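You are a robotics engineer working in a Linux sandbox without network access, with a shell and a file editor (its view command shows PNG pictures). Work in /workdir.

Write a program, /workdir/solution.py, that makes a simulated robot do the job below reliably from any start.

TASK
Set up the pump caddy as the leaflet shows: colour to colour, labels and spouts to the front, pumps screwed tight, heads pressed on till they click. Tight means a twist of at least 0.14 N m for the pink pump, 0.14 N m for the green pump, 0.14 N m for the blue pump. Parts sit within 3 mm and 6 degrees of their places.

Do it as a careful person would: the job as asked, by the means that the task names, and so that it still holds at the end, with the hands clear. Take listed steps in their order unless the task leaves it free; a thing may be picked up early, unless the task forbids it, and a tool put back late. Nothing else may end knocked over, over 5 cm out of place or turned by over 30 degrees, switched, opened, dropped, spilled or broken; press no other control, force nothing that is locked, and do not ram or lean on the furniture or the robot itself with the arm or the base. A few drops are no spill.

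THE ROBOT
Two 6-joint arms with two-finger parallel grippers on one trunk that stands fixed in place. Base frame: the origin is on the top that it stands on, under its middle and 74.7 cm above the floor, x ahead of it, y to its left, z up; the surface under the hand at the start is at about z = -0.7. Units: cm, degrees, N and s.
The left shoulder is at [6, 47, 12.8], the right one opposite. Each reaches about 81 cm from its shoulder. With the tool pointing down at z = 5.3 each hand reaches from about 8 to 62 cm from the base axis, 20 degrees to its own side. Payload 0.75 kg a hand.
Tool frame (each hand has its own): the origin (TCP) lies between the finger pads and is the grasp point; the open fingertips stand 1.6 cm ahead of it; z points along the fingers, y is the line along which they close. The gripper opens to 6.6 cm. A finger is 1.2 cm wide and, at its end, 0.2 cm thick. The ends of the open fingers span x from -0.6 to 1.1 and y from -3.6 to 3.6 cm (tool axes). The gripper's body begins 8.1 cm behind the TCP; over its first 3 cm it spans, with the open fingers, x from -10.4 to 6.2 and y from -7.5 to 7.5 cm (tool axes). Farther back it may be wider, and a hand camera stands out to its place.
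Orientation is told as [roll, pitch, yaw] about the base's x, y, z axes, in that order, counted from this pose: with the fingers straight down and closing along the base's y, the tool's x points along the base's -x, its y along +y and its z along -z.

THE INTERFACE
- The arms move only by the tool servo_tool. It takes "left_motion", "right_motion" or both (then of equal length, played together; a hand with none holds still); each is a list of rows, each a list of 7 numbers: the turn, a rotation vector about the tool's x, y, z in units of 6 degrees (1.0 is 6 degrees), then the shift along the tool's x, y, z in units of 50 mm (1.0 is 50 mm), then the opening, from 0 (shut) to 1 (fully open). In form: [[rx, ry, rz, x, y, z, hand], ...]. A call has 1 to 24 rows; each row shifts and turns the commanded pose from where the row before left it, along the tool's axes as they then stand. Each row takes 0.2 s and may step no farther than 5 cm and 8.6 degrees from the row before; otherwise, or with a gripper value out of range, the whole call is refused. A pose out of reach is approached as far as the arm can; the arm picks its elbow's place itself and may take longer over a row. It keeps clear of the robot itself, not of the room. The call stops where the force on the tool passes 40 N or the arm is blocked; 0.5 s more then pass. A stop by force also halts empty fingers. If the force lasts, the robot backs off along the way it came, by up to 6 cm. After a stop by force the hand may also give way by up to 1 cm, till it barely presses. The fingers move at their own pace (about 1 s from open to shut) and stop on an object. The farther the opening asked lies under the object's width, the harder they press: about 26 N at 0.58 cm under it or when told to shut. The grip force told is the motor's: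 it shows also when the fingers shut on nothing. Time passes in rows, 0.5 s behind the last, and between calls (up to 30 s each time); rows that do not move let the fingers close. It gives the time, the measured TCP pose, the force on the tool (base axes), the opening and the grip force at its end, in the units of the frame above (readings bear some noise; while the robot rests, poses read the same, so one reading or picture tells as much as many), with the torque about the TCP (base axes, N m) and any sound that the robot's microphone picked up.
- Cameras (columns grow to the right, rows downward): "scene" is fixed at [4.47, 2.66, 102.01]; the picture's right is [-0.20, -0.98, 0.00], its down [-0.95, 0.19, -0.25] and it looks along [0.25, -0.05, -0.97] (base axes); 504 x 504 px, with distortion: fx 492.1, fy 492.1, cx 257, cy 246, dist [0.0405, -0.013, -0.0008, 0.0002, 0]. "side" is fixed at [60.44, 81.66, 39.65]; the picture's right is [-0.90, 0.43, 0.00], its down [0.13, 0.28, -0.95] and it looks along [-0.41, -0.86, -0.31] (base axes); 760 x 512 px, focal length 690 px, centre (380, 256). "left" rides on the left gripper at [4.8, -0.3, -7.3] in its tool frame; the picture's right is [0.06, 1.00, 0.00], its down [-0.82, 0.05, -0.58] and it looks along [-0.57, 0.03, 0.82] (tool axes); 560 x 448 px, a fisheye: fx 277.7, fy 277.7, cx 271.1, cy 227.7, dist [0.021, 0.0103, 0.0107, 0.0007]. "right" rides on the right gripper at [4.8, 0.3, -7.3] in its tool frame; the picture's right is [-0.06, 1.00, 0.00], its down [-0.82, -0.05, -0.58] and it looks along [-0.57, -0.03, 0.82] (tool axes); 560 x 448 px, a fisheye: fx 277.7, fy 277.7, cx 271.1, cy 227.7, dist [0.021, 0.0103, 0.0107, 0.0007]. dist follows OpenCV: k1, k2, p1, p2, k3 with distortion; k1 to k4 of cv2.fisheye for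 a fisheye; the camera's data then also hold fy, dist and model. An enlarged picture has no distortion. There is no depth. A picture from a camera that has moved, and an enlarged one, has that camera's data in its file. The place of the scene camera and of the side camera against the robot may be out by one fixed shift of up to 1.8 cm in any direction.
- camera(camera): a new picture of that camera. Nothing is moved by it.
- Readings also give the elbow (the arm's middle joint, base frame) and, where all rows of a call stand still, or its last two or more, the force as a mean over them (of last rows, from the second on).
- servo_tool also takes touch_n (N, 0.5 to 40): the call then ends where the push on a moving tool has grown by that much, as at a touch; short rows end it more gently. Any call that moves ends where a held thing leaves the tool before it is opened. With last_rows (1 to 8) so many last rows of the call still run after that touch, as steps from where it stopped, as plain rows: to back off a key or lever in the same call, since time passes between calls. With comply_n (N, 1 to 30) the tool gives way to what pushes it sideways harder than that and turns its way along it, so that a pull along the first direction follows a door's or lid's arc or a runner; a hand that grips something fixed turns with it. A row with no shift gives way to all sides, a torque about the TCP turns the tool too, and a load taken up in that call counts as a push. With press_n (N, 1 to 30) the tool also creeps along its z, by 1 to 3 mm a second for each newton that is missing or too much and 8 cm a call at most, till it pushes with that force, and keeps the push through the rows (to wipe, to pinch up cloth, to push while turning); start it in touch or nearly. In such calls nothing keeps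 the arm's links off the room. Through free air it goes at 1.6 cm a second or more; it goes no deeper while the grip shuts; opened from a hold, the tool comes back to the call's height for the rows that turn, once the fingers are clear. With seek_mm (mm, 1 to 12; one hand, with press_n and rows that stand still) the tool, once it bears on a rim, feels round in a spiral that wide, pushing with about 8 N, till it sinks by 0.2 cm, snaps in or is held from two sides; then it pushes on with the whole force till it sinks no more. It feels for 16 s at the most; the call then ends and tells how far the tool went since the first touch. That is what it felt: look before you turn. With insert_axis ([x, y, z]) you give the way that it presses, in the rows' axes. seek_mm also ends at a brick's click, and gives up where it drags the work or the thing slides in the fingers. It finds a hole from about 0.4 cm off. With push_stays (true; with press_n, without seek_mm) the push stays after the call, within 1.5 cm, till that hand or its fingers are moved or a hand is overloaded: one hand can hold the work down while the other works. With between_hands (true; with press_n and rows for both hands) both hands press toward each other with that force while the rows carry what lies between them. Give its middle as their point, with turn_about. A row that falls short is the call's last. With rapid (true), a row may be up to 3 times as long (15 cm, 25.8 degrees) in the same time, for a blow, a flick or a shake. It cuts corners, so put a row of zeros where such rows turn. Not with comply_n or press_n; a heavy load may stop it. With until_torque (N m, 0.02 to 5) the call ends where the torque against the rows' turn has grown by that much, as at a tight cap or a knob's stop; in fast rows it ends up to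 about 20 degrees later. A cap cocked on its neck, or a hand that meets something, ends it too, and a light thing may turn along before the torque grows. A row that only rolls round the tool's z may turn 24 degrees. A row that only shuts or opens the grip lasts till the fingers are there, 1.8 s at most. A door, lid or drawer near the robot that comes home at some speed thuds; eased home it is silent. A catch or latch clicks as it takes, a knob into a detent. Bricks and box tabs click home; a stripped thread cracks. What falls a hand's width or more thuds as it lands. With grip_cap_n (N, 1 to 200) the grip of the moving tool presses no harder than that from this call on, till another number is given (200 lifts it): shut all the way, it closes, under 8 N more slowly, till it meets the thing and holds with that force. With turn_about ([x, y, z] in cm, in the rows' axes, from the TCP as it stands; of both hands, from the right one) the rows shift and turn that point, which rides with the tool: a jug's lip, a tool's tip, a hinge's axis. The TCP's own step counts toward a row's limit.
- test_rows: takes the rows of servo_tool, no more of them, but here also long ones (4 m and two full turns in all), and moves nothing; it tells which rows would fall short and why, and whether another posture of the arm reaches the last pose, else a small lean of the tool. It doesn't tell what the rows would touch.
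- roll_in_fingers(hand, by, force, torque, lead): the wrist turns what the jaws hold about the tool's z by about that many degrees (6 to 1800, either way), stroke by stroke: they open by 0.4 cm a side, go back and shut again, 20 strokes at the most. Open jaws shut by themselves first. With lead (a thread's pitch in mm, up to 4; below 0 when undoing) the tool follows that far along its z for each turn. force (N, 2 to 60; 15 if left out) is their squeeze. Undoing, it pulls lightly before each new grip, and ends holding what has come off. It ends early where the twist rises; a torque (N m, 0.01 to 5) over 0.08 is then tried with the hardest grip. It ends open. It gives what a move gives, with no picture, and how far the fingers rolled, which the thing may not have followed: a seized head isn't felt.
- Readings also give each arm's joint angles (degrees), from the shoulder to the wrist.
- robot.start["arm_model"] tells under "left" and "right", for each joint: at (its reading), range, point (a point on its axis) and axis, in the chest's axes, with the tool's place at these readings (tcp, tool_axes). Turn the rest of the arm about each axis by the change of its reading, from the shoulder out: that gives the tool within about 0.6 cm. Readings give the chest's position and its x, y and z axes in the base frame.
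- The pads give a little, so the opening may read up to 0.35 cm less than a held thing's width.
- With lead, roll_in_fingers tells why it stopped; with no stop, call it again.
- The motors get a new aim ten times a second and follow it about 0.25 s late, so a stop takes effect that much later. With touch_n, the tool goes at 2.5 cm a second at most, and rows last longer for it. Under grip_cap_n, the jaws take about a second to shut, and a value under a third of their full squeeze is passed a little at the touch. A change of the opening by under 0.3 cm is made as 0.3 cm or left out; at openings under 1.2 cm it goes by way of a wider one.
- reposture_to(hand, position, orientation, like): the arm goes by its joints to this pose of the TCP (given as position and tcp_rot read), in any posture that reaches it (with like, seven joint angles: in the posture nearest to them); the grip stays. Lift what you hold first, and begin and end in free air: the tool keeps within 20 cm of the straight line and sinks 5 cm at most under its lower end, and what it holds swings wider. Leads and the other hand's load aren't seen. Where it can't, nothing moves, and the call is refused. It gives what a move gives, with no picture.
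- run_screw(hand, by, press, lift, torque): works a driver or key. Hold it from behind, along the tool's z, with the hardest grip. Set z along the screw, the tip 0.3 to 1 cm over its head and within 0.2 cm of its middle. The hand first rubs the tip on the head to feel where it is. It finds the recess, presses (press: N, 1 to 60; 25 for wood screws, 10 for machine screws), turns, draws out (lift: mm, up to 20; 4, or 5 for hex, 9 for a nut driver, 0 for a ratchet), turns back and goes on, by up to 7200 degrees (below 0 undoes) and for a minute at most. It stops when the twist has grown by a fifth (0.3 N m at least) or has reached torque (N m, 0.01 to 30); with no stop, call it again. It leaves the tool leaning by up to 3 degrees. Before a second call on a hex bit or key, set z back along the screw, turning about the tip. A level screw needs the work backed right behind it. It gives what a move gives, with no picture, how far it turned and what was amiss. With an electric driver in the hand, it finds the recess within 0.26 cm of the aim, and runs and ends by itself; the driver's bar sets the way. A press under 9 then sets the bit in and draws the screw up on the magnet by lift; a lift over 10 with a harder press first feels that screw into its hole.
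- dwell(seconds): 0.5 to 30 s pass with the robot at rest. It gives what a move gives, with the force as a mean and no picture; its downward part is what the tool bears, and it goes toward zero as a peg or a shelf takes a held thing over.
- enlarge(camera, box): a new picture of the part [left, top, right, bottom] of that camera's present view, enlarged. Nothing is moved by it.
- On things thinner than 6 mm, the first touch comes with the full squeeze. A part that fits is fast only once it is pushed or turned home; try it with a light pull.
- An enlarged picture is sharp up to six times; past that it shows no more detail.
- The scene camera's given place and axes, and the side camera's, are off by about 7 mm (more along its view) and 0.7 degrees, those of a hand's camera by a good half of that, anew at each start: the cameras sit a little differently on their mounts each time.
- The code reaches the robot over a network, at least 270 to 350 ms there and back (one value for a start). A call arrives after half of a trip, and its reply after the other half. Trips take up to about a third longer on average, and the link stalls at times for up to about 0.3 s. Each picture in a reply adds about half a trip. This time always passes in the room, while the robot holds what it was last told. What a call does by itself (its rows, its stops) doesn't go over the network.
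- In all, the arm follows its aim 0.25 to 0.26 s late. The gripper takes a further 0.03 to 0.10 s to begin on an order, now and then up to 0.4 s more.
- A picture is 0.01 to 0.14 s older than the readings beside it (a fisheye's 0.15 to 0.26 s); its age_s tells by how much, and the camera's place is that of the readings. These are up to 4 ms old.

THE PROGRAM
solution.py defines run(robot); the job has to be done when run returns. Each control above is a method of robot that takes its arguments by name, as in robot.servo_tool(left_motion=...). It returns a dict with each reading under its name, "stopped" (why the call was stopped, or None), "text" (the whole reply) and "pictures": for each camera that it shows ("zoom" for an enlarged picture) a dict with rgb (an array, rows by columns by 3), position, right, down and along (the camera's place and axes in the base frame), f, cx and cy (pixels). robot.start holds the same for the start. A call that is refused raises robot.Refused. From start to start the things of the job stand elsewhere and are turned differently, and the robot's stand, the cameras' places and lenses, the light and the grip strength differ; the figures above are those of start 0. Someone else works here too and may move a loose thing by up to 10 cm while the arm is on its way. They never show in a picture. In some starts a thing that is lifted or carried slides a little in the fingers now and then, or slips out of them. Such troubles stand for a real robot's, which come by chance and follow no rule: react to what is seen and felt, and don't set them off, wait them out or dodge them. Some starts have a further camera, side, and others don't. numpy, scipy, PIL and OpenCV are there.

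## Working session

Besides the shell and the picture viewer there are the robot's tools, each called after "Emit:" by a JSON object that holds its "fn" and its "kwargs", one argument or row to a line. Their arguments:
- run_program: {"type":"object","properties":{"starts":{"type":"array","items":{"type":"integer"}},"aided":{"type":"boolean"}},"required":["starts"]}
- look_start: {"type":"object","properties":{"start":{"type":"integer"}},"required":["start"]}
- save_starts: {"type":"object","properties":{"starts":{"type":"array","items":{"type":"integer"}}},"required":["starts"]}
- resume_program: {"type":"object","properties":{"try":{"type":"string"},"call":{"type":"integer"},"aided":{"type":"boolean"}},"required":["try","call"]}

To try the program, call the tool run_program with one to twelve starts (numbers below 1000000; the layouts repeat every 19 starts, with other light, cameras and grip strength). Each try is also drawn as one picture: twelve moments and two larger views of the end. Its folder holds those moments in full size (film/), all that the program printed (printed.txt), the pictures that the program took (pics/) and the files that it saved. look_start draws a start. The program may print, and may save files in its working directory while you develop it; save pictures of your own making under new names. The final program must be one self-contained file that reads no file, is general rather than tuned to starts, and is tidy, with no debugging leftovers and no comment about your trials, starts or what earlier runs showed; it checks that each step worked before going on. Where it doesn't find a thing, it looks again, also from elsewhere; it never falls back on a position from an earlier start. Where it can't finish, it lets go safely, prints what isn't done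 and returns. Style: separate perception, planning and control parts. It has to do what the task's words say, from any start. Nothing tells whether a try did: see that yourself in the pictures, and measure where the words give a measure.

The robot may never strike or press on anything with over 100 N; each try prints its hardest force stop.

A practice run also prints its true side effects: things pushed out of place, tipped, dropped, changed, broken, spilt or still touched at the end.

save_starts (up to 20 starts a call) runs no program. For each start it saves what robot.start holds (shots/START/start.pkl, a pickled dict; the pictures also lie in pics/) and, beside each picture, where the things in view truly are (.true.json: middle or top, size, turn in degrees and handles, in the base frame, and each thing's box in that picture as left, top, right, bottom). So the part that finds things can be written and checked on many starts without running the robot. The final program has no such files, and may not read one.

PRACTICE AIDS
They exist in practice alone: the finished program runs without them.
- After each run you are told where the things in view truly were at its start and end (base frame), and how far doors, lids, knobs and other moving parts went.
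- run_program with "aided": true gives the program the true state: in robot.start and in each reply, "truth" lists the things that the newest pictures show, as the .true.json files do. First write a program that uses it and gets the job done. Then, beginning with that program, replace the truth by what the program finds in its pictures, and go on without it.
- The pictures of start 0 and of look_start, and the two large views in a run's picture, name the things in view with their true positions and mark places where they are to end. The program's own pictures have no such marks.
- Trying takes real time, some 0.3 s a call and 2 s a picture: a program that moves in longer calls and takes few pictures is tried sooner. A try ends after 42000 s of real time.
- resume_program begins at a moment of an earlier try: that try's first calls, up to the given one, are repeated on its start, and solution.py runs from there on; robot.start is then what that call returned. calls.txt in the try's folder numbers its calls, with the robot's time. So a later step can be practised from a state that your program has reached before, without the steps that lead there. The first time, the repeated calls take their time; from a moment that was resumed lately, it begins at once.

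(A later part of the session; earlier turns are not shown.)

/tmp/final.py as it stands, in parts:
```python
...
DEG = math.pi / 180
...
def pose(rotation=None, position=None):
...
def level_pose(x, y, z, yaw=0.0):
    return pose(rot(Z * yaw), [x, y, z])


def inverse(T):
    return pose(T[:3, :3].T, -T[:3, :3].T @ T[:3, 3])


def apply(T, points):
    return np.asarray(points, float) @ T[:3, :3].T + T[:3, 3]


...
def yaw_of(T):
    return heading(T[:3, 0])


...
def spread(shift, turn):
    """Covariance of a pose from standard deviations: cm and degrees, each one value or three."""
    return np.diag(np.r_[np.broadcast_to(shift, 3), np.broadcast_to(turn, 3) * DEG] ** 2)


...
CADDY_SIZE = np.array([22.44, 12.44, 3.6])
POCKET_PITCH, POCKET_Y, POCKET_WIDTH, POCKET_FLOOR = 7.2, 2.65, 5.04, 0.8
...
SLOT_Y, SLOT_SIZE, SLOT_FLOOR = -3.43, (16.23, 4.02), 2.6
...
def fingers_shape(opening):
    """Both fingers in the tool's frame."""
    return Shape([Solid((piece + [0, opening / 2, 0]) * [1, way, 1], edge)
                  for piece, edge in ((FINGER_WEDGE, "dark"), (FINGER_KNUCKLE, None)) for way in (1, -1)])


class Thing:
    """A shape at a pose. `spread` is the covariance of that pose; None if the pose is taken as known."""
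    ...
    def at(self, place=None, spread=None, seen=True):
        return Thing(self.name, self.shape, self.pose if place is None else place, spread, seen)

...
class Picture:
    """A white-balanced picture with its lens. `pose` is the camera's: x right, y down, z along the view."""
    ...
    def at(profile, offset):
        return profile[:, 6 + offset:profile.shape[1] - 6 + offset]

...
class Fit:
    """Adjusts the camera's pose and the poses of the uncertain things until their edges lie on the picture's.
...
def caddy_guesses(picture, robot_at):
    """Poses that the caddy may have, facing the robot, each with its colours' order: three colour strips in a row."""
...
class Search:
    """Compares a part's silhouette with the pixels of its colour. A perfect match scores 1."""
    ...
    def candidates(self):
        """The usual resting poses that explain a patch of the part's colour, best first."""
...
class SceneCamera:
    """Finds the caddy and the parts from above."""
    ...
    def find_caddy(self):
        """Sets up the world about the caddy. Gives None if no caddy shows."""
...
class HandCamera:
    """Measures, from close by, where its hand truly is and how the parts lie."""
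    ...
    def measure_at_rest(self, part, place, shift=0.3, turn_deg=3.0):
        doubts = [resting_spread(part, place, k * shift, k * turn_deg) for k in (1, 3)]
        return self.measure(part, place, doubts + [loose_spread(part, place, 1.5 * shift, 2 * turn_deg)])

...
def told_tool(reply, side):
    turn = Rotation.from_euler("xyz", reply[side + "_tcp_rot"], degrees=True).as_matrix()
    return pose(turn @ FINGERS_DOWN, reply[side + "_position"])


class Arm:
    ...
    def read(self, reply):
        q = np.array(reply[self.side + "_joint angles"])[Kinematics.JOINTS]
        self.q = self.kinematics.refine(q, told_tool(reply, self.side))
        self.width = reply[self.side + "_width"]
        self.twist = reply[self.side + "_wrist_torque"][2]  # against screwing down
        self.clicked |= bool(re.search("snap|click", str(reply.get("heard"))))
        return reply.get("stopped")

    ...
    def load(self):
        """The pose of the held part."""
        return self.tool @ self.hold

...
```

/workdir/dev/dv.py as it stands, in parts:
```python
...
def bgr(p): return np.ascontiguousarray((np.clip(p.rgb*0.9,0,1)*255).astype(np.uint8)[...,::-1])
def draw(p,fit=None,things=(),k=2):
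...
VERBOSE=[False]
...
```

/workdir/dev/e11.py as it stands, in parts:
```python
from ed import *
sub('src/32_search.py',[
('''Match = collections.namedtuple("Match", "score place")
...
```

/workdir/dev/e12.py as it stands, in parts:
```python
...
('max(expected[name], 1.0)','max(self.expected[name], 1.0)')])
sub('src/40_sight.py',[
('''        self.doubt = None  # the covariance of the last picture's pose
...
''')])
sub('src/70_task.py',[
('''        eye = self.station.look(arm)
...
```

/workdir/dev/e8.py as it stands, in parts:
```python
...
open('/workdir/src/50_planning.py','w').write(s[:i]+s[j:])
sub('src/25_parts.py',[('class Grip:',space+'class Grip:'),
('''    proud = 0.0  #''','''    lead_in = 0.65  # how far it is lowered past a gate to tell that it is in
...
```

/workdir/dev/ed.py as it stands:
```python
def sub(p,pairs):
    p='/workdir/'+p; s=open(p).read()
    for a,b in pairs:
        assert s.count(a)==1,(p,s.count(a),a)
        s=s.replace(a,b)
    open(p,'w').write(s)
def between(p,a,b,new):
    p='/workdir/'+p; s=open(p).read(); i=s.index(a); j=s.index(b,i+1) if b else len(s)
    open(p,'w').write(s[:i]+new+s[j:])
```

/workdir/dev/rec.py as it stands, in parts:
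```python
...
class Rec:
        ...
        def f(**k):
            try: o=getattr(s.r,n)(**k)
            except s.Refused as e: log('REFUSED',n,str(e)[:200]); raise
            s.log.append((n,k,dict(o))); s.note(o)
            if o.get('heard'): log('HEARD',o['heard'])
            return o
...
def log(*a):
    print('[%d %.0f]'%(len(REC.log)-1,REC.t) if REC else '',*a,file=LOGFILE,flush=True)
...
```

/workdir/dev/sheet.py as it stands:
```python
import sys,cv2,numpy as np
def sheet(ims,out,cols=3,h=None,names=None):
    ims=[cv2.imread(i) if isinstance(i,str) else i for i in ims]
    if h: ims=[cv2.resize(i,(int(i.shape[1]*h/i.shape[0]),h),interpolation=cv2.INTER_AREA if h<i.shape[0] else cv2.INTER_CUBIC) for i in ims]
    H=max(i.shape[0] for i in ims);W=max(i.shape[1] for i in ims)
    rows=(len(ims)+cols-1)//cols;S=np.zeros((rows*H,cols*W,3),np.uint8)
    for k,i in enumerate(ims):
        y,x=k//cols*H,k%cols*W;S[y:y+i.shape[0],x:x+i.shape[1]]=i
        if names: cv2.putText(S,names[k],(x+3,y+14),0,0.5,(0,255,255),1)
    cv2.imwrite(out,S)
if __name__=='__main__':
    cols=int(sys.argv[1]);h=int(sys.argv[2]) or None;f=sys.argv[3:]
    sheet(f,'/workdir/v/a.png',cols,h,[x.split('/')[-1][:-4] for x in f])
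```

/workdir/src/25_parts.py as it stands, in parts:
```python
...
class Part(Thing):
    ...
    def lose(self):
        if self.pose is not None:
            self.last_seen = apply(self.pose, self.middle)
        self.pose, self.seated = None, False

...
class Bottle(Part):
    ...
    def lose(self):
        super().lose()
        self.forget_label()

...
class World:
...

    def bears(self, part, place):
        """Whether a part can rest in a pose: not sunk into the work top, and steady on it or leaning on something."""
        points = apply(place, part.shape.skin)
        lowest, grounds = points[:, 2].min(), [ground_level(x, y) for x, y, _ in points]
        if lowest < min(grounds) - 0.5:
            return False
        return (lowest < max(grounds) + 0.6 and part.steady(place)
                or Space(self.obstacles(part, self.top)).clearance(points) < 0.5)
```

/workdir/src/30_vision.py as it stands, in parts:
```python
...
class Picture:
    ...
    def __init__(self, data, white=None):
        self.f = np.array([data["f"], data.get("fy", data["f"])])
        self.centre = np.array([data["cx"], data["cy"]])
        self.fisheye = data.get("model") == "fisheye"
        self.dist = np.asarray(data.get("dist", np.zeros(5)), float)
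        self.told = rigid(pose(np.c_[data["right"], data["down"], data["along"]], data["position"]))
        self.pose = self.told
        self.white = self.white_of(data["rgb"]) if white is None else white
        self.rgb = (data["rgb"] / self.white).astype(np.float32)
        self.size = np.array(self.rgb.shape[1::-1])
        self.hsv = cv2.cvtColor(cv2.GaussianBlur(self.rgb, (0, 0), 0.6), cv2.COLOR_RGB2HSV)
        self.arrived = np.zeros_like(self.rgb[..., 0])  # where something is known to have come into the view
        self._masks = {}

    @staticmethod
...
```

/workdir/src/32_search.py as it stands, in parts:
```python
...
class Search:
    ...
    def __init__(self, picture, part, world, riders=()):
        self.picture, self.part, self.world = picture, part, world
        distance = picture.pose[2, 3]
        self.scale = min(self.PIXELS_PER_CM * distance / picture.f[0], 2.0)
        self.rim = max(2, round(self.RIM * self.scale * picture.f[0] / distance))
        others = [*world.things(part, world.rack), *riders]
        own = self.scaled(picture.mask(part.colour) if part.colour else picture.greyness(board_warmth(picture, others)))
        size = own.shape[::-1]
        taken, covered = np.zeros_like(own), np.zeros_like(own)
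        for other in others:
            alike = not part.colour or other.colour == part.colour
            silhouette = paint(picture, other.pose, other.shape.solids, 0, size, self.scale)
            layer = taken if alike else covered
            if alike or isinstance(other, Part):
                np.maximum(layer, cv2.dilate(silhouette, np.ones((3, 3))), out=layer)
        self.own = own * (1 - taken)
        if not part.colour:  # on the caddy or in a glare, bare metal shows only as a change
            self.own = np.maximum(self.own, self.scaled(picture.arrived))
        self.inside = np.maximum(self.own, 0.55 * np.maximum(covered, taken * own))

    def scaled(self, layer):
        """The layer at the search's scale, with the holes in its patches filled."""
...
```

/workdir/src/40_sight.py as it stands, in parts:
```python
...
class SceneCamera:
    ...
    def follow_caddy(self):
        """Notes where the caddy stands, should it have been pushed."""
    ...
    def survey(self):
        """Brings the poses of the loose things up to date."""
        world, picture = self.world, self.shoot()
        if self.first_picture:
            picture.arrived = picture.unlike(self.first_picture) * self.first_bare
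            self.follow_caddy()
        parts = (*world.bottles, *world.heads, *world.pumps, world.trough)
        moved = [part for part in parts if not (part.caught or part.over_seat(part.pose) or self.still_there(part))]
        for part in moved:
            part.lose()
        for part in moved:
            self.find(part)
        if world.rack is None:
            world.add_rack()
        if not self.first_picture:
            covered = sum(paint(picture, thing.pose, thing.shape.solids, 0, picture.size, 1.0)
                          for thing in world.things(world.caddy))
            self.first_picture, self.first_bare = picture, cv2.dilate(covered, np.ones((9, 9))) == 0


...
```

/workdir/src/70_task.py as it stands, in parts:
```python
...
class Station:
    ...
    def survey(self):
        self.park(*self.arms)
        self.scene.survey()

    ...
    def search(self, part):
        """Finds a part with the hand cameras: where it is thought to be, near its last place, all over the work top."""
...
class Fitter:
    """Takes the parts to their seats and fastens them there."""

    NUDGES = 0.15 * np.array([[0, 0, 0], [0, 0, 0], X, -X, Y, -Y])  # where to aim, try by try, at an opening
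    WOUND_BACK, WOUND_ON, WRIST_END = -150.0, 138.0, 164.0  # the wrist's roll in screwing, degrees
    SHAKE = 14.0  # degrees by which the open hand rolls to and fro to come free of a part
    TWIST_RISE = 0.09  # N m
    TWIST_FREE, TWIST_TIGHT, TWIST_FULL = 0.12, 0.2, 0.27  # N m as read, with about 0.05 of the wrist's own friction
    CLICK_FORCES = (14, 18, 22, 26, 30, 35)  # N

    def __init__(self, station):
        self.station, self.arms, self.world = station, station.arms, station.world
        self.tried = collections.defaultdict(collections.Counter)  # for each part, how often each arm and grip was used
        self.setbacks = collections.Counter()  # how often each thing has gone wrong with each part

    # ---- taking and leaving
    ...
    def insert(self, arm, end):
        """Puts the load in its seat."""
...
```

```bash
cd /workdir/dev && cat > pf.py <<'E'
# replay from the picture files of a tidy run
from dv import *
import types,os
def data(run,name):
    d=json.load(open(f'/workdir/runs/{run}/pics/{name}.json')); d['rgb']=cv2.imread(f'/workdir/runs/{run}/pics/{name}.png')[...,::-1].copy(); return d
def names(run): return sorted(os.path.basename(p)[:-4] for p in glob.glob(f'/workdir/runs/{run}/pics/*.png'))
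class R:
    def __init__(s,run): s.run=run; s.c=[n for n in names(run) if not n.startswith('000') and n[4:] in('scene','zoom')]
    def camera(s,**k):
        while 'scene' not in s.c[0]: s.c.pop(0)
        return {'pictures':{'scene':data(s.run,s.c.pop(0))}}
    def enlarge(s,**k):
        assert 'zoom' in s.c[0]
        return {'pictures':{'zoom':data(s.run,s.c.pop(0))}}
def hand(run,name,W,white=None,width=6.6):
    p=Picture(data(run,name),white); p.pose=W.base@p.told
    st=pickle.load(open('/workdir/shots/0/start.pkl','rb')); side=name[4:]
    mount=inverse(told_tool(st,side))@Picture(st['pictures'][side]).told
    start=p.pose; best=None
    for seed in [inverse(T) for T,_ in caddy_guesses(p,W.base[:3,3])[:1]]+[np.eye(4)]:
        p.pose=seed@start
        fit=Fit(p,[W.caddy.at()],spread(1.0,3),[Thing('fingers',fingers_shape(width),p.pose@inverse(mount),seen=False)])
        if best is None or fit.support['caddy']>best[0]: best=fit.support['caddy'],p.pose
    p.pose=best[1]
    arm=types.SimpleNamespace(held=None,width=width,tool=p.pose@inverse(mount))
    eye=HandCamera(None,arm,W); eye.picture=p; eye.doubt=spread(0.1,0.2); eye.sup=best[0]
    return eye
E
cat > t40.py <<'E'
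from pf import *
run='025_start384'; sc=SceneCamera(R(run)); W=sc.find_caddy(); sc.survey(); sc.survey(); print(W.trough.pose[:3,3])
W.trough.pose=level_pose(0,4,5); W.trough.lose(); VERBOSE[0]=True
try: sc.survey()
except AssertionError: print('out of zooms')
VERBOSE[0]=False
se=Search(sc.picture,W.trough,W); print([(round(m.score,2),m.place[:3,3]) for m in se.candidates()])
ims=[cv2.cvtColor((se.own*255).astype(np.uint8),cv2.COLOR_GRAY2BGR),bgr(sc.picture)]
whites={'left':Picture(data(run,'022_left')).white,'right':Picture(data(run,'044_right')).white}
W.trough.pose=None
for n in ('138_right','141_right','157_left','159_left','178_right','181_right'):
    eye=hand(run,n,W,whites[n[4:]]); W.trough.pose=None; f=eye.search(W.trough)
    print(n,'%.2f'%eye.sup,None if f is None else (apply(f,W.trough.middle),f[2,:3],'%.2f'%eye.measure_at_rest(W.trough,f).score))
    ims.append(draw(eye.picture,None,[W.caddy.at()]+([W.trough.at(f)] if f is not None else [])))
sheet(ims,'/workdir/v/a.png',4,400)
E
python3 t40.py | cut -c1-220
```

```text
[  4.94  14.30   0.12]
measure caddy sup 0.84 n 490 [ 0.00 -0.00  0.00 -0.00 -0.00 -0.00] at [ 0.00 -0.00  0.00]
measure caddy sup 0.84 n 490 [ 0.00 -0.00  0.00 -0.00 -0.00 -0.00] at [ 0.00 -0.00  0.00]
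measure trough sup 0.11 n 15 [ 0.05  0.01 -0.01  0.01  0.00  1.32] at [-39.96 -21.09  -0.91]
measure trough sup 0.12 n 19 [ 0.58 -0.08 -0.00 -0.00  0.00 -2.78] at [-39.44 -21.17  -0.90]
trough cand 0.62 sup 0.11 [-39.96 -21.09  -0.91] [ 0.00  0.00  1.00]
measure trough sup 0.00 n 12 [ 0.17  0.02 -0.01 -0.00  0.01 -1.21] at [-39.89 -20.60  -0.91]
measure trough sup 0.00 n 10 [ 0.37  0.27 -0.01 -0.00 -0.00 -1.79] at [-39.70 -20.35  -0.91]
trough cand 0.62 sup 0.00 [-39.89 -20.60  -0.91] [-0.00  0.00  1.00]
measure trough sup 0.56 n 40 [-0.01  0.61 -0.02 -0.02 -0.00 -0.03] at [-29.53  -8.50  -0.02]
measure trough sup 0.51 n 40 [-0.07  0.61 -0.00 -0.00 -0.00 -0.03] at [-29.59  -8.50  -0.00]
trough cand 0.33 sup 0.56 [-29.53  -8.50  -0.02] [ 0.00 -0.00  1.00]
measure trough sup 0.00 n 0 [ 0.00  0.00  0.00  0.00  0.00  0.00] at [ 2.41  5.32  3.60]
measure trough sup 0.00 n 0 [ 0.00  0.00  0.00  0.00  0.00  0.00] at [ 2.41  5.32  3.60]
trough cand 0.76 sup 0.00 [ 2.41  5.32  3.60] [ 0.00  0.00  1.00]
measure trough sup 0.00 n 0 [ 0.00  0.00  0.00  0.00  0.00  0.00] at [-39.12 -20.32  -0.90]
measure trough sup 0.00 n 0 [ 0.00  0.00  0.00  0.00  0.00  0.00] at [-39.12 -20.32  -0.90]
trough cand 0.87 sup 0.00 [-39.12 -20.32  -0.90] [ 0.00  0.00  1.00]
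measure trough sup 0.49 n 79 [ 0.51 -0.30 -0.01  0.01  0.02 -0.04] at [-37.19  -2.39  -0.01]
measure trough sup 0.49 n 79 [ 0.51 -0.30 -0.00 -0.00  0.01 -0.04] at [-37.19  -2.39  -0.00]
trough cand 0.84 sup 0.49 [-37.19  -2.39  -0.01] [ 0.00  0.00  1.00]
measure trough sup 0.00 n 6 [ 0.15 -0.09 -0.01  0.00  0.01 -1.59] at [-37.83 -10.10  -0.91]
measure trough sup 0.33 n 34 [ 0.72  0.13 -0.00  0.00  0.00  3.45] at [-37.26  -9.88  -0.90]
trough cand 0.44 sup 0.33 [-37.26  -9.88  -0.90] [ 0.00  0.00  1.00]
measure trough sup 0.49 n 79 [ 0.71 -0.59 -0.01  0.01  0.03 -0.04] at [-37.19  -2.39  -0.01]
measure trough sup 0.49 n 79 [ 0.71 -0.59 -0.00  0.00  0.01 -0.04] at [-37.19  -2.39  -0.00]
trough cand 0.84 sup 0.49 [-37.19  -2.39  -0.01] [ 0.00  0.00  1.00]
measure trough sup 0.00 n 4 [-0.07  0.03 -0.01 -0.00 -0.01 -1.07] at [ 6.51  6.82 -0.01]
measure trough sup 0.00 n 3 [ 0.02 -0.01 -0.00  0.00  0.00  0.56] at [ 6.60  6.78 -0.00]
trough cand 0.48 sup 0.00 [ 6.51  6.82 -0.01] [ 0.00 -0.00  1.00]
[(0.87, array([-39.12, -20.32,  -0.90])), (0.84, array([-37.90,  -1.80,   0.00])), (0.76, array([ 2.41,  5.32,  3.60])), (0.48, array([ 6.58,  6.79,  0.00]))]
138_right 0.70 None
141_right 0.74 None
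157_left 0.75 (array([ 6.53,  6.03,  0.87]), array([-0.00, -0.00,  1.00]), '0.91')
159_left 0.71 None
178_right 0.22 (array([ 2.05,  8.14,  0.95]), array([ 0.00, -0.00,  1.00]), '0.61')
181_right 0.75 (array([ 3.63,  6.76,  1.02]), array([ 0.00,  0.00,  1.00]), '0.84')
```

View /workdir/v/a.png

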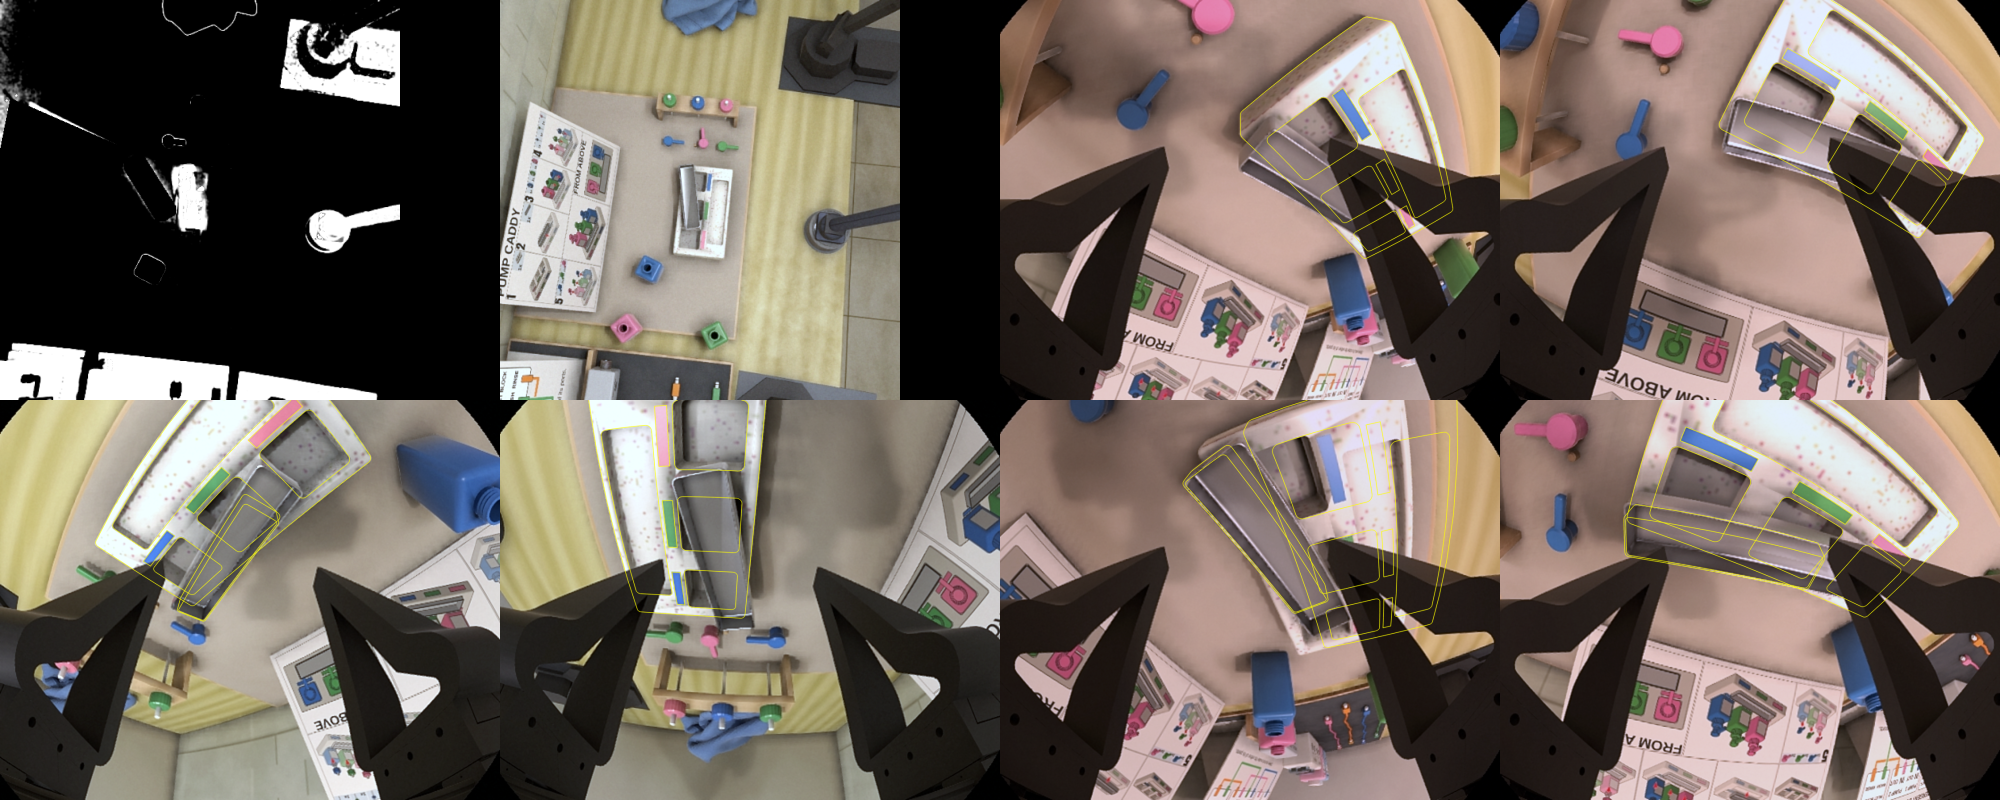

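```bash
cd /workdir && sed -n 110,295p src/30_vision.py; sed -n 1,32p src/20_models.py; sed -n 60,140p src/20_models.py; grep -n "def trough_shape" -A14 src/20_models.py
```

```text
# Perception: fitting models to the edges in a picture
# ======================================================================================

def hidden(eye, points, things, own=None, skip=None, colour=None):
    """Which points the things hide from the eye. Solids of `colour` also blot out what lies before them."""
    result, rays = np.zeros(len(points), bool), points - eye
    lengths = np.linalg.norm(rays, axis=1)
    for thing in things:
        local_eye, local_rays = apply(inverse(thing.pose), eye), rays @ thing.pose[:3, :3]
        for solid in thing.shape.solids:
            if solid is skip and thing is own:
                continue
            to_middle = solid.middle - local_eye
            near = np.linalg.norm(np.cross(local_rays, to_middle), axis=1) < (solid.radius + 0.3) * lengths
            near &= ~result
            if near.any():
                enter, leave = solid.crossing(local_eye, local_rays[near], -0.03 if thing is own else 0.12)
                end = np.inf if colour in COLOURS and solid.edge == colour else 1 - 0.3 / lengths[near]
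                result[near] = (enter < leave) & (leave > 0) & (enter < end)
    return result


def expected_edges(picture, thing, things, spacing):
    """Points on the thing's visible edges, about `spacing` pixels apart.

    Gives the points in the thing's frame, the edges' outward normals in the picture, their looks and weights.
    """
    eye = picture.pose[:3, 3]
    local_eye = apply(inverse(thing.pose), eye)
    lines = [(s.outline(local_eye), s, s) for s in thing.shape.solids if s.edge]
    lines += [(m.points, m, None) for m in thing.shape.marks if unit(local_eye - m.middle) @ m.normal > 0.15]
    found = []
    for line, source, solid in lines:
        line = np.vstack([line, line[:1]])
        corners = picture.project(apply(thing.pose, line))
        run = np.r_[0, np.cumsum(np.minimum(np.linalg.norm(np.diff(corners, axis=0), axis=1), 600) + 1e-6)]
        stops = np.linspace(0, run[-1], int(np.clip(run[-1] / spacing, 12, 160)), endpoint=False) + spacing / 3
        points, before, after = (np.stack([np.interp((stops + d) % run[-1], run, line[:, k]) for k in range(3)], -1)
                                 for d in (0, -1.0, 1.0))
        world = apply(thing.pose, points)
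        pixels = picture.project(world)
        along = unit(picture.project(apply(thing.pose, after)) - picture.project(apply(thing.pose, before)))
        normals = along[:, ::-1] * [1, -1]
        inward = picture.project(apply(thing.pose, points + 0.02 * (source.middle - points))) - pixels
        normals *= -source.way * np.sign((normals * inward).sum(1))[:, None]
        keep = picture.shows(pixels, 5)
        if keep.any():
            keep[keep] = ~hidden(eye, world[keep], things, thing, solid, source.edge if solid else None)
        if keep.any():
            found.append((points[keep], normals[keep], source.edge, source.weight))
    return found


def find_edges(picture, pixels, normals, look, reach):
    """Searches across each expected edge. Gives how far off the edge lies (pixels) and how sure that is."""
    steps = np.arange(-math.ceil(reach) - 3.5, math.ceil(reach) + 3.51, 0.5)
    grid = pixels[:, None] + steps[None, :, None] * normals[:, None]
    side = normals[:, None, ::-1] * [1, -1]
    rgb = sum(picture.sample(picture.rgb, grid + k * side) for k in (-1, 0, 1)) / 3

    def at(profile, offset):
        return profile[:, 6 + offset:profile.shape[1] - 6 + offset]

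    def flanks(profile):
        return sum(at(profile, -k) for k in (3, 4, 5, 6)) / 4, sum(at(profile, k) for k in (3, 4, 5, 6)) / 4

    slope = np.linalg.norm(at(rgb, 2) + at(rgb, 1) - at(rgb, -1) - at(rgb, -2), axis=-1) / 2
    inner, outer = flanks(rgb.mean(-1))
    plain = ramp(slope / (inner + outer + 0.1), 0.03, 0.12)
    if picture.fisheye:
        plain *= ramp(outer, 0.15, 0.25)
    if look in COLOURS:
        fits = ramp(np.subtract(*flanks(picture.sample(picture.mask(look), grid))), 0.3, 0.8) * ramp(slope, 0.01, 0.05)
    elif look == "any":
        fits = plain
    else:
        fits = ramp((inner - outer) / (inner + outer + 0.1) * (1 if look == "light" else -1), 0.015, 0.08)
        if picture.fisheye and look == "light":
            fits *= ramp(inner, 0.2, 0.3)
    if reach < 3 and look != "dark":
        fits = np.maximum(fits, 0.5 * plain)  # gloss and shade can spoil an edge's look
    peak = (slope[:, 1:-1] >= slope[:, :-2]) & (slope[:, 1:-1] > slope[:, 2:])
    places = steps[7:-7]
    merit = peak * (fits * np.sqrt(slope))[:, 1:-1] * np.exp(-0.7 * (places / reach) ** 2)
    rows, best = np.arange(len(pixels)), merit.argmax(1)
    left, middle, right = (slope[rows, best + k] for k in range(3))
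    offsets = places[best] + 0.25 * (left - right) / np.minimum(left - 2 * middle + right, -1e-9)
    sure = np.where(merit[rows, best] > 0, fits[rows, best + 1], 0.0)
    return np.where(sure > 0, offsets, 0.0), sure


class Fit:
    """Adjusts the camera's pose and the poses of the uncertain things until their edges lie on the picture's.

    `camera_spread` is the covariance of the camera's pose, None if that is fixed; `riders` move with the
    camera and only hide things.
    Afterwards `poses`, `spreads`, `expected` (how many of a thing's edge points should show), `count` (how many
    were met), `support` (their share) and `met` (which) hold the outcome by the things' names. The camera's
    spread is under "camera".
    """

    EDGE_NOISE = 1.0  # pixels; generous, since neighbouring samples err alike
    LEAST_REACH = 2.2

    def __init__(self, picture, things, camera_spread=None, riders=(), spacing=5.0):
        self.picture, self.spacing = picture, spacing
        self.riders = [t.at(seen=False) for t in riders]
        self.things = [t.at(t.pose, t.spread, t.seen) for t in things] + self.riders
        self.free = [("camera", picture, camera_spread)] if camera_spread is not None else []
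        self.free += [(t.name, t, t.spread) for t in self.things if t.spread is not None]
        self.priors = [owner.pose for _, owner, _ in self.free]
        self.slots = {name: slice(6 * k, 6 * k + 6) for k, (name, _, _) in enumerate(self.free)}
        self.weight = self.prior_weight = np.linalg.inv(block_diag(*[covariance for _, _, covariance in self.free]))
        self.match(self.LEAST_REACH)
        widest = np.clip(2.5 * self.blur(), 4.0, 60.0)
        for reach in np.geomspace(widest, self.LEAST_REACH, 2 + int(math.log(widest / self.LEAST_REACH, 1.7))):
            self.match(reach)
            for share in (0.6, 0.35, 0.25):
                self.adjust(max(share * reach, 0.6))
        self.report()

    def match(self, reach):
        self.matches = []
        for thing in self.things:
            edges = expected_edges(self.picture, thing, self.things, self.spacing) if thing.seen else []
            for points, normals, look, weight in edges:
                pixels = self.picture.project(apply(thing.pose, points))
                offsets, sure = find_edges(self.picture, pixels, normals, look, reach)
                self.matches.append((thing, points, normals, (pixels * normals).sum(1) + offsets, sure, weight))

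    def misses(self, thing, points, normals, targets):
        return targets - (self.picture.project(apply(thing.pose, points)) * normals).sum(1)

    def rates(self, thing, points, normals):
        """How far each edge point moves across its edge for each unknown."""
        world = apply(thing.pose, points)
        stepped = world[None] + np.vstack([np.zeros(3), 1e-3 * np.eye(3)])[:, None]
        across = (self.picture.project(stepped) * normals).sum(-1)
        gradient = (across[1:] - across[0]).T / 1e-3
        J = np.zeros((len(points), len(self.weight)))
        if "camera" in self.slots:
            J[:, self.slots["camera"]] = -np.c_[gradient, np.cross(world - self.picture.pose[:3, 3], gradient)]
        if thing.name in self.slots:
            J[:, self.slots[thing.name]] = np.c_[gradient, np.cross(world - thing.pose[:3, 3], gradient)]
        return J

    def blur(self):
        """How many pixels the edges may lie from where they are expected."""
        if not self.matches:
            return 0.0
        J = np.vstack([self.rates(*match[:3]) for match in self.matches])
        return math.sqrt((J @ np.linalg.inv(self.prior_weight) * J).sum(1).mean())

    def adjust(self, tolerance):
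        weight = self.prior_weight.copy()
        pull = weight @ np.concatenate([twist_between(owner.pose, prior)
                                        for (_, owner, _), prior in zip(self.free, self.priors)])
        for thing, points, normals, targets, sure, trust in self.matches:
            J, miss = self.rates(thing, points, normals), self.misses(thing, points, normals, targets)
            w = sure * trust / (1 + (miss / tolerance) ** 2) ** 2 / max(self.EDGE_NOISE, tolerance) ** 2
            weight += J.T @ (J * w[:, None])
            pull += J.T @ (miss * w)
        step, camera = np.linalg.solve(weight, pull), self.picture.pose
        for name, owner, _ in self.free:
            owner.pose = nudged(owner.pose, step[self.slots[name]])
        for rider in self.riders:
            rider.pose = self.picture.pose @ inverse(camera) @ rider.pose
        self.weight = weight

    def report(self):
        covariance = np.linalg.inv(self.weight)
        self.spreads = {name: covariance[s, s] for name, s in self.slots.items()}
        self.poses = {t.name: t.pose for t in self.things}
        self.count, self.expected = (dict.fromkeys(self.poses, 0.0) for _ in range(2))
        self.met = dict.fromkeys(self.poses, np.zeros((0, 3)))
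        for thing, points, normals, targets, sure, trust in self.matches:
            good = (abs(self.misses(thing, points, normals, targets)) < 1.3) & (sure > 0.25)
            self.met[thing.name] = np.vstack([self.met[thing.name], points[good]])
            self.count[thing.name] += trust * good.sum()
            self.expected[thing.name] += trust * len(good)
        self.support = {name: count / max(self.expected[name], 1.0) for name, count in self.count.items()}


# ======================================================================================
# Models
# ======================================================================================
# The caddy as it first stands gives the world's frame: the origin lies under its middle on
# the work board, x runs along the row of pockets to the right, y to the back and z up.
# Each part has its origin on its own axis, z up, and its front (label, spout) towards -y.

CADDY_SIZE = np.array([22.44, 12.44, 3.6])
POCKET_PITCH, POCKET_Y, POCKET_WIDTH, POCKET_FLOOR = 7.2, 2.65, 5.04, 0.8
STRIP_Y, STRIP_SIZE = -0.66, (4.4, 0.845)
SLOT_Y, SLOT_SIZE, SLOT_FLOOR = -3.43, (16.23, 4.02), 2.6
TROUGH_SIZE, TROUGH_WALL = np.array([16.0, 3.8, 2.0]), 0.15
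BOTTLE_WIDTH, BOTTLE_SHOULDER, BOTTLE_HEIGHT = 4.84, 9.08, 10.5
LABEL_HEIGHT, LABEL_SIZE = 5.75, (3.66, 4.28)
COLLAR_RADIUS, COLLAR_HEIGHT, STEM_TOP, TUBE_LENGTH = 1.585, 1.8, 3.39, 7.8
HEAD_RADIUS, HEAD_HEIGHT, SPOUT_REACH = 1.25, 2.3, 4.22
COLLAR_SEAT, HEAD_SEAT = 9.25, 2.3  # heights of a collar on its bottle and of a head on its collar
RACK_LENGTH, RACK_HEIGHT = 20.5, 8.45
BOARD_FRONT, BOARD_END, BOARD_THICKNESS, LEAFLET_FOOT = -11.0, 30.0, 0.9, 23.2
FULL_OPENING, FINGERTIP = 6.6, 1.6

_AROUND = np.arange(16) * math.pi / 8
SUPPORT_DIRECTIONS = np.vstack(
    [np.c_[np.cos(_AROUND) * math.cos(e), np.sin(_AROUND) * math.cos(e), np.full(16, math.sin(e))]
     for e in (-math.pi / 4, 0, math.pi / 4)] + [Z, -Z])


class Solid:
    """A convex piece of a shape. `edge` tells how its outline looks; None if it only hides things."""


    def outline(self, eye):
        """The closed line on the solid that the eye sees as its outline."""
        along = unit(self.middle - eye)
        right = unit(np.cross(along, X if abs(along[0]) < 0.9 else Y))
        rays = self.vertices - eye
        flat = np.c_[rays @ right, rays @ np.cross(along, right)] / np.maximum(rays @ along, 1e-3)[:, None]
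        return self.vertices[cv2.convexHull(flat.astype(np.float32), returnPoints=False)[:, 0]]


class Mark:
    """A closed flat line on a shape's surface that shows as an edge. With `way` -1 the look is that of its outside."""

    def __init__(self, points, normal, edge, weight=1.0, way=1):
        self.points, self.normal = np.asarray(points, float), np.asarray(normal, float)
        self.edge, self.weight, self.way = edge, weight, way
        self.middle = self.points.mean(0)


class Shape:
    def __init__(self, solids, marks=()):
        self.solids, self.marks = list(solids), list(marks)
        self.vertices = np.vstack([s.vertices for s in self.solids])

    def skin(self):
        return np.vstack([s.skin(0.9) for s in self.solids])


def ring(radius, z, count=40):
    a = np.arange(count) * 2 * math.pi / count
    return np.c_[radius * np.cos(a), radius * np.sin(a), np.full(count, z)]


def lathe(*profile):
    return np.vstack([ring(radius, z) for radius, z in profile])


def oblong(x, y, z, width, depth, radius=0.0):
    a = np.linspace(0, math.pi / 2, 6 if radius else 1)
    return np.vstack([
        np.c_[x + sx * (width / 2 - radius) + radius * np.cos(a + k * math.pi / 2),
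              y + sy * (depth / 2 - radius) + radius * np.sin(a + k * math.pi / 2), np.full(len(a), z)]
        for k, (sx, sy) in enumerate(((1, 1), (-1, 1), (-1, -1), (1, -1)))])


def block(low, high, corner=0.0, top=0.0, foot=0.0):
    """A box with rounded upright corners and rounded top and foot edges."""
    (x, y), (width, depth) = (np.add(low, high) / 2)[:2], np.subtract(high, low)[:2]
    layers = []
    for z, radius, way in ((low[2], foot, 1), (high[2], top, -1)):
        for a in np.linspace(0, math.pi / 2, 5 if radius else 1):
            inset = radius * (1 - math.cos(a))
            layers.append(oblong(x, y, z + way * radius * (1 - math.sin(a)), width - 2 * inset, depth - 2 * inset,
                                 max(corner - inset, 0.01) if corner else 0.0))
    return np.vstack(layers)


def upright_oblong(x, y, z, width, height):
    return np.array([[x + sx * width / 2, y, z + sz * height / 2] for sx, sz in ((1, 1), (-1, 1), (-1, -1), (1, -1))])


def caddy_shape(order):
    """The caddy with its pockets' colours in this order from left to right."""
    half, top = CADDY_SIZE / 2, CADDY_SIZE[2]
    marks = [Mark(oblong(0, SLOT_Y, top, *SLOT_SIZE, 0.44), Z, "dark")]
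    for colour, x in zip(order, (-POCKET_PITCH, 0, POCKET_PITCH)):
        marks += [Mark(oblong(x, STRIP_Y, top + 0.03, *STRIP_SIZE), Z, colour),
                  Mark(oblong(x, POCKET_Y, top, POCKET_WIDTH, POCKET_WIDTH, 0.44), Z, "dark")]
    body = block([-half[0], 0.04 - half[1], 0], [half[0], 0.04 + half[1], top], 0.45, 0.31, 0.2)
    return Shape([Solid(body, "light", 0.3)], marks)


@functools.lru_cache(maxsize=None)
def bottle_shape(colour, labelled=False, topped=0):
    """`topped` is 1 with its pump on, 2 with the head too."""
    half = BOTTLE_WIDTH / 2
    toppings = [(pump_shape(colour), COLLAR_SEAT), (head_shape(colour), COLLAR_SEAT + HEAD_SEAT)][:topped]
    label = Mark(upright_oblong(0, -half - 0.02, LABEL_HEIGHT, *LABEL_SIZE), -Y, colour, way=-1)
    return Shape([Solid(block([-half, -half, 0], [half, half, BOTTLE_SHOULDER], 0.6, 0.55, 0.5), colour),
                  Solid(lathe((1.16, BOTTLE_SHOULDER), (1.16, 10.2), (1.1, BOTTLE_HEIGHT)), colour),
161:def trough_shape():
162-    half = TROUGH_SIZE / 2
163-    return Shape([Solid(block([-half[0], -half[1], 0], [half[0], half[1], TROUGH_SIZE[2]], 0.35))],
164-                 [Mark(oblong(0, 0, TROUGH_SIZE[2], *TROUGH_SIZE[:2] - 2 * TROUGH_WALL, 0.3), Z, "dark")])
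165-
166-
167-def box_corners(xs, ys, zs):
168-    return np.array(list(itertools.product(xs, ys, zs)), float)
169-
170-
171-def box_shape(*boxes):
172-    return Shape([Solid(box_corners(*box)) for box in boxes])
173-
174-
175-def leaflet_shape():
```

```bash
cd /workdir && cat > /tmp/e_t.py <<'E'
import sys; sys.path.insert(0,'/workdir/dev')
from ed import sub
sub('src/25_parts.py',[
('''    def bears(self, part, place):
        """Whether a part can rest in a pose: not sunk into the work top, and steady on it or leaning on something."""
''','''    def in_caddy_body(self, points, depth=0.7):
        """Which points lie that deep in the caddy itself, not in one of its hollows."""
        x, y, z = apply(inverse(self.caddy.pose), points).T

        def within(middle_x, middle_y, size, grown):
            return (abs(x - middle_x) < size[0] / 2 + grown) & (abs(y - middle_y) < size[1] / 2 + grown)

        pockets = np.any([within(k * POCKET_PITCH, POCKET_Y, [POCKET_WIDTH] * 2, depth) for k in (-1, 0, 1)], axis=0)
        surface = np.select([pockets, within(0, SLOT_Y, SLOT_SIZE, depth)], [POCKET_FLOOR, SLOT_FLOOR], CADDY_SIZE[2])
        return within(0, 0, CADDY_SIZE, -depth) & (z < surface - depth)

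    def bears(self, part, place):
        """Whether a part can rest in a pose: not sunk into the top or the caddy, and steady or leaning on something."""
'''),
("        if lowest < min(grounds) - 0.5:","        if lowest < min(grounds) - 0.5 or self.in_caddy_body(points).any():"),
])
sub('src/30_vision.py',[
("""        self.arrived = np.zeros_like(self.rgb[..., 0])  # where something is known to have come into the view
""","""        self.arrived = np.zeros_like(self.rgb[..., 0])  # where something is known to have come into the view
        self.still_bare = np.zeros_like(self.arrived)  # where no part was found before and nothing has changed since
"""),
])
sub('src/32_search.py',[
("""            self.own = np.maximum(self.own, self.scaled(picture.arrived))""",
"""            unlikely = cv2.resize(picture.still_bare, size, interpolation=cv2.INTER_AREA)
            self.own = np.maximum(self.own * (1 - 0.45 * unlikely), self.scaled(picture.arrived))"""),
])
sub('src/40_sight.py',[
("""            self.follow_caddy()
""","""            picture.still_bare = self.first_bare - picture.arrived
            self.follow_caddy()
"""),
])
sub('src/70_task.py',[("0.12, 0.2, 0.27  #","0.12, 0.2, 0.25  #")])
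E
python3 /tmp/e_t.py && cd dev && python3 - <<'E'
s=open('pf.py').read()
s=s.replace("""        return {'pictures':{'scene':data(s.run,s.c.pop(0))}}""","""        s.whole=data(s.run,s.c.pop(0)); s.z=[]
        while s.c and 'zoom' in s.c[0]: n=s.c.pop(0); s.z.append((n,data(s.run,n)))
        return {'pictures':{'scene':s.whole}}""")
s=s.replace("""        assert 'zoom' in s.c[0]
        return {'pictures':{'zoom':data(s.run,s.c.pop(0))}}""","""        b=k['box']; want=np.array([(b[0]+b[2])/2-s.whole['cx'],(b[1]+b[3])/2-s.whole['cy']])/s.whole['f']
        n,d=min(s.z,key=lambda z:np.linalg.norm((np.array(z[1]['rgb'].shape[1::-1])/2-[z[1]['cx'],z[1]['cy']])/z[1]['f']-want))
        log('zoom',n); return {'pictures':{'zoom':d}}""")
open('pf.py','w').write(s)
s=open('t40.py').read()
s=s.replace("W.trough.pose=None\nfor","P=W.trough.pose; print('scene:',P[:3,3],yaw_of(P)/DEG)\nfor").replace("W.trough.pose=None; f=","W.trough.pose=P; f=").replace("bgr(sc.picture)]","draw(sc.enlarge(apply(W.trough.pose,W.trough.shape.vertices),3),None,[W.trough])]")
open('t40.py','w').write(s)
E
python3 t40.py | cut -c1-220
```

```text
[  4.94  14.30   0.12]
zoom 091_zoom
measure caddy sup 0.84 n 490 [ 0.00 -0.00  0.00 -0.00 -0.00 -0.00] at [ 0.00 -0.00  0.00]
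measure caddy sup 0.84 n 490 [ 0.00 -0.00  0.00 -0.00 -0.00 -0.00] at [ 0.00 -0.00  0.00]
zoom 093_zoom
measure trough sup 0.38 n 61 [ 0.15 -0.42  0.08  0.05 -0.15 -3.14] at [ 2.55  4.90  3.68]
measure trough sup 0.35 n 56 [ 0.16 -0.50  0.08  0.03 -0.15 -2.07] at [ 2.56  4.81  3.68]
trough cand 0.76 sup 0.38 [ 2.55  4.90  3.68] [ 0.00  0.00  1.00]
zoom 095_zoom
measure trough sup 0.00 n 4 [-0.07  0.03 -0.01 -0.00 -0.01 -1.07] at [ 6.51  6.82 -0.01]
measure trough sup 0.00 n 3 [ 0.02 -0.01 -0.00  0.00  0.00  0.56] at [ 6.60  6.78 -0.00]
trough cand 0.48 sup 0.00 [ 6.51  6.82 -0.01] [ 0.00 -0.00  1.00]
zoom 094_zoom
measure trough sup 0.49 n 79 [ 0.51 -0.30 -0.01  0.01  0.02 -0.04] at [-37.19  -2.39  -0.01]
measure trough sup 0.49 n 79 [ 0.51 -0.30 -0.00 -0.00  0.01 -0.04] at [-37.19  -2.39  -0.00]
trough cand 0.84 sup 0.49 [-37.19  -2.39  -0.01] [ 0.00  0.00  1.00]
measure trough sup 0.00 n 6 [ 0.15 -0.09 -0.01  0.00  0.01 -1.59] at [-37.83 -10.10  -0.91]
measure trough sup 0.33 n 34 [ 0.72  0.13 -0.00  0.00  0.00  3.44] at [-37.26  -9.88  -0.90]
trough cand 0.44 sup 0.33 [-37.26  -9.88  -0.90] [ 0.00  0.00  1.00]
measure trough sup 0.49 n 79 [ 0.73 -0.60 -0.01  0.01  0.03 -0.04] at [-37.19  -2.39  -0.01]
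measure trough sup 0.49 n 79 [ 0.74 -0.60 -0.00  0.00  0.01 -0.04] at [-37.19  -2.39  -0.00]
trough cand 0.46 sup 0.49 [-37.19  -2.39  -0.01] [ 0.00  0.00  1.00]
zoom 092_zoom
measure trough sup 0.00 n 12 [-0.00  0.09 -0.00 -0.01  0.00 -0.59] at [-39.75 -23.08  -0.90]
measure trough sup 0.09 n 13 [ 0.32  0.14 -0.01  0.00  0.00 -3.49] at [-39.43 -23.03  -0.91]
trough cand 0.86 sup 0.09 [-39.43 -23.03  -0.91] [ 0.00  0.00  1.00]
measure trough sup 0.33 n 34 [ 0.34 -0.04 -0.01  0.00  0.01  0.46] at [-38.13 -12.07  -0.01]
measure trough sup 0.32 n 34 [ 0.34 -0.10 -0.00  0.00  0.00  0.45] at [-38.13 -12.13  -0.00]
trough cand 0.47 sup 0.33 [-38.13 -12.07  -0.01] [ 0.00  0.00  1.00]
measure trough sup 0.53 n 39 [-0.01  0.29 -0.01 -0.01 -0.00 -0.03] at [-29.56  -8.50  -0.01]
measure trough sup 0.53 n 40 [-0.19  0.29  0.00 -0.00 -0.00 -0.04] at [-29.74  -8.50   0.00]
trough cand 0.35 sup 0.53 [-29.56  -8.50  -0.01] [ 0.00 -0.00  1.00]
measure trough sup 0.23 n 34 [ 0.21  0.37 -0.02 -0.03  0.01 -3.32] at [-38.94 -19.92  -0.92]
measure trough sup 0.23 n 35 [ 0.22  0.40 -0.00 -0.01  0.01 -3.23] at [-38.93 -19.89  -0.90]
trough cand 0.48 sup 0.23 [-38.94 -19.92  -0.92] [-0.00  0.00  1.00]
[(0.76, array([ 2.40,  5.32,  3.60])), (0.48, array([ 6.58,  6.79,  0.00])), (0.48, array([-39.15, -20.30,  -0.90])), (0.46, array([-37.93,  -1.79,   0.00]))]
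scene: [ 2.55  4.90  3.68] 11.85619865004328
138_right 0.70 (array([ 2.81,  3.72,  4.54]), array([ 0.00, -0.00,  1.00]), '0.84')
141_right 0.74 (array([ 2.84,  3.77,  4.63]), array([ 0.00, -0.00,  1.00]), '0.77')
157_left 0.75 (array([ 2.78,  3.77,  4.64]), array([-0.00, -0.00,  1.00]), '0.99')
159_left 0.71 None
178_right 0.22 (array([ 2.89,  6.33,  4.98]), array([ 0.00,  0.00,  1.00]), '0.93')
181_right 0.75 (array([ 2.81,  3.73,  4.65]), array([ 0.00,  0.00,  1.00]), '0.83')
```

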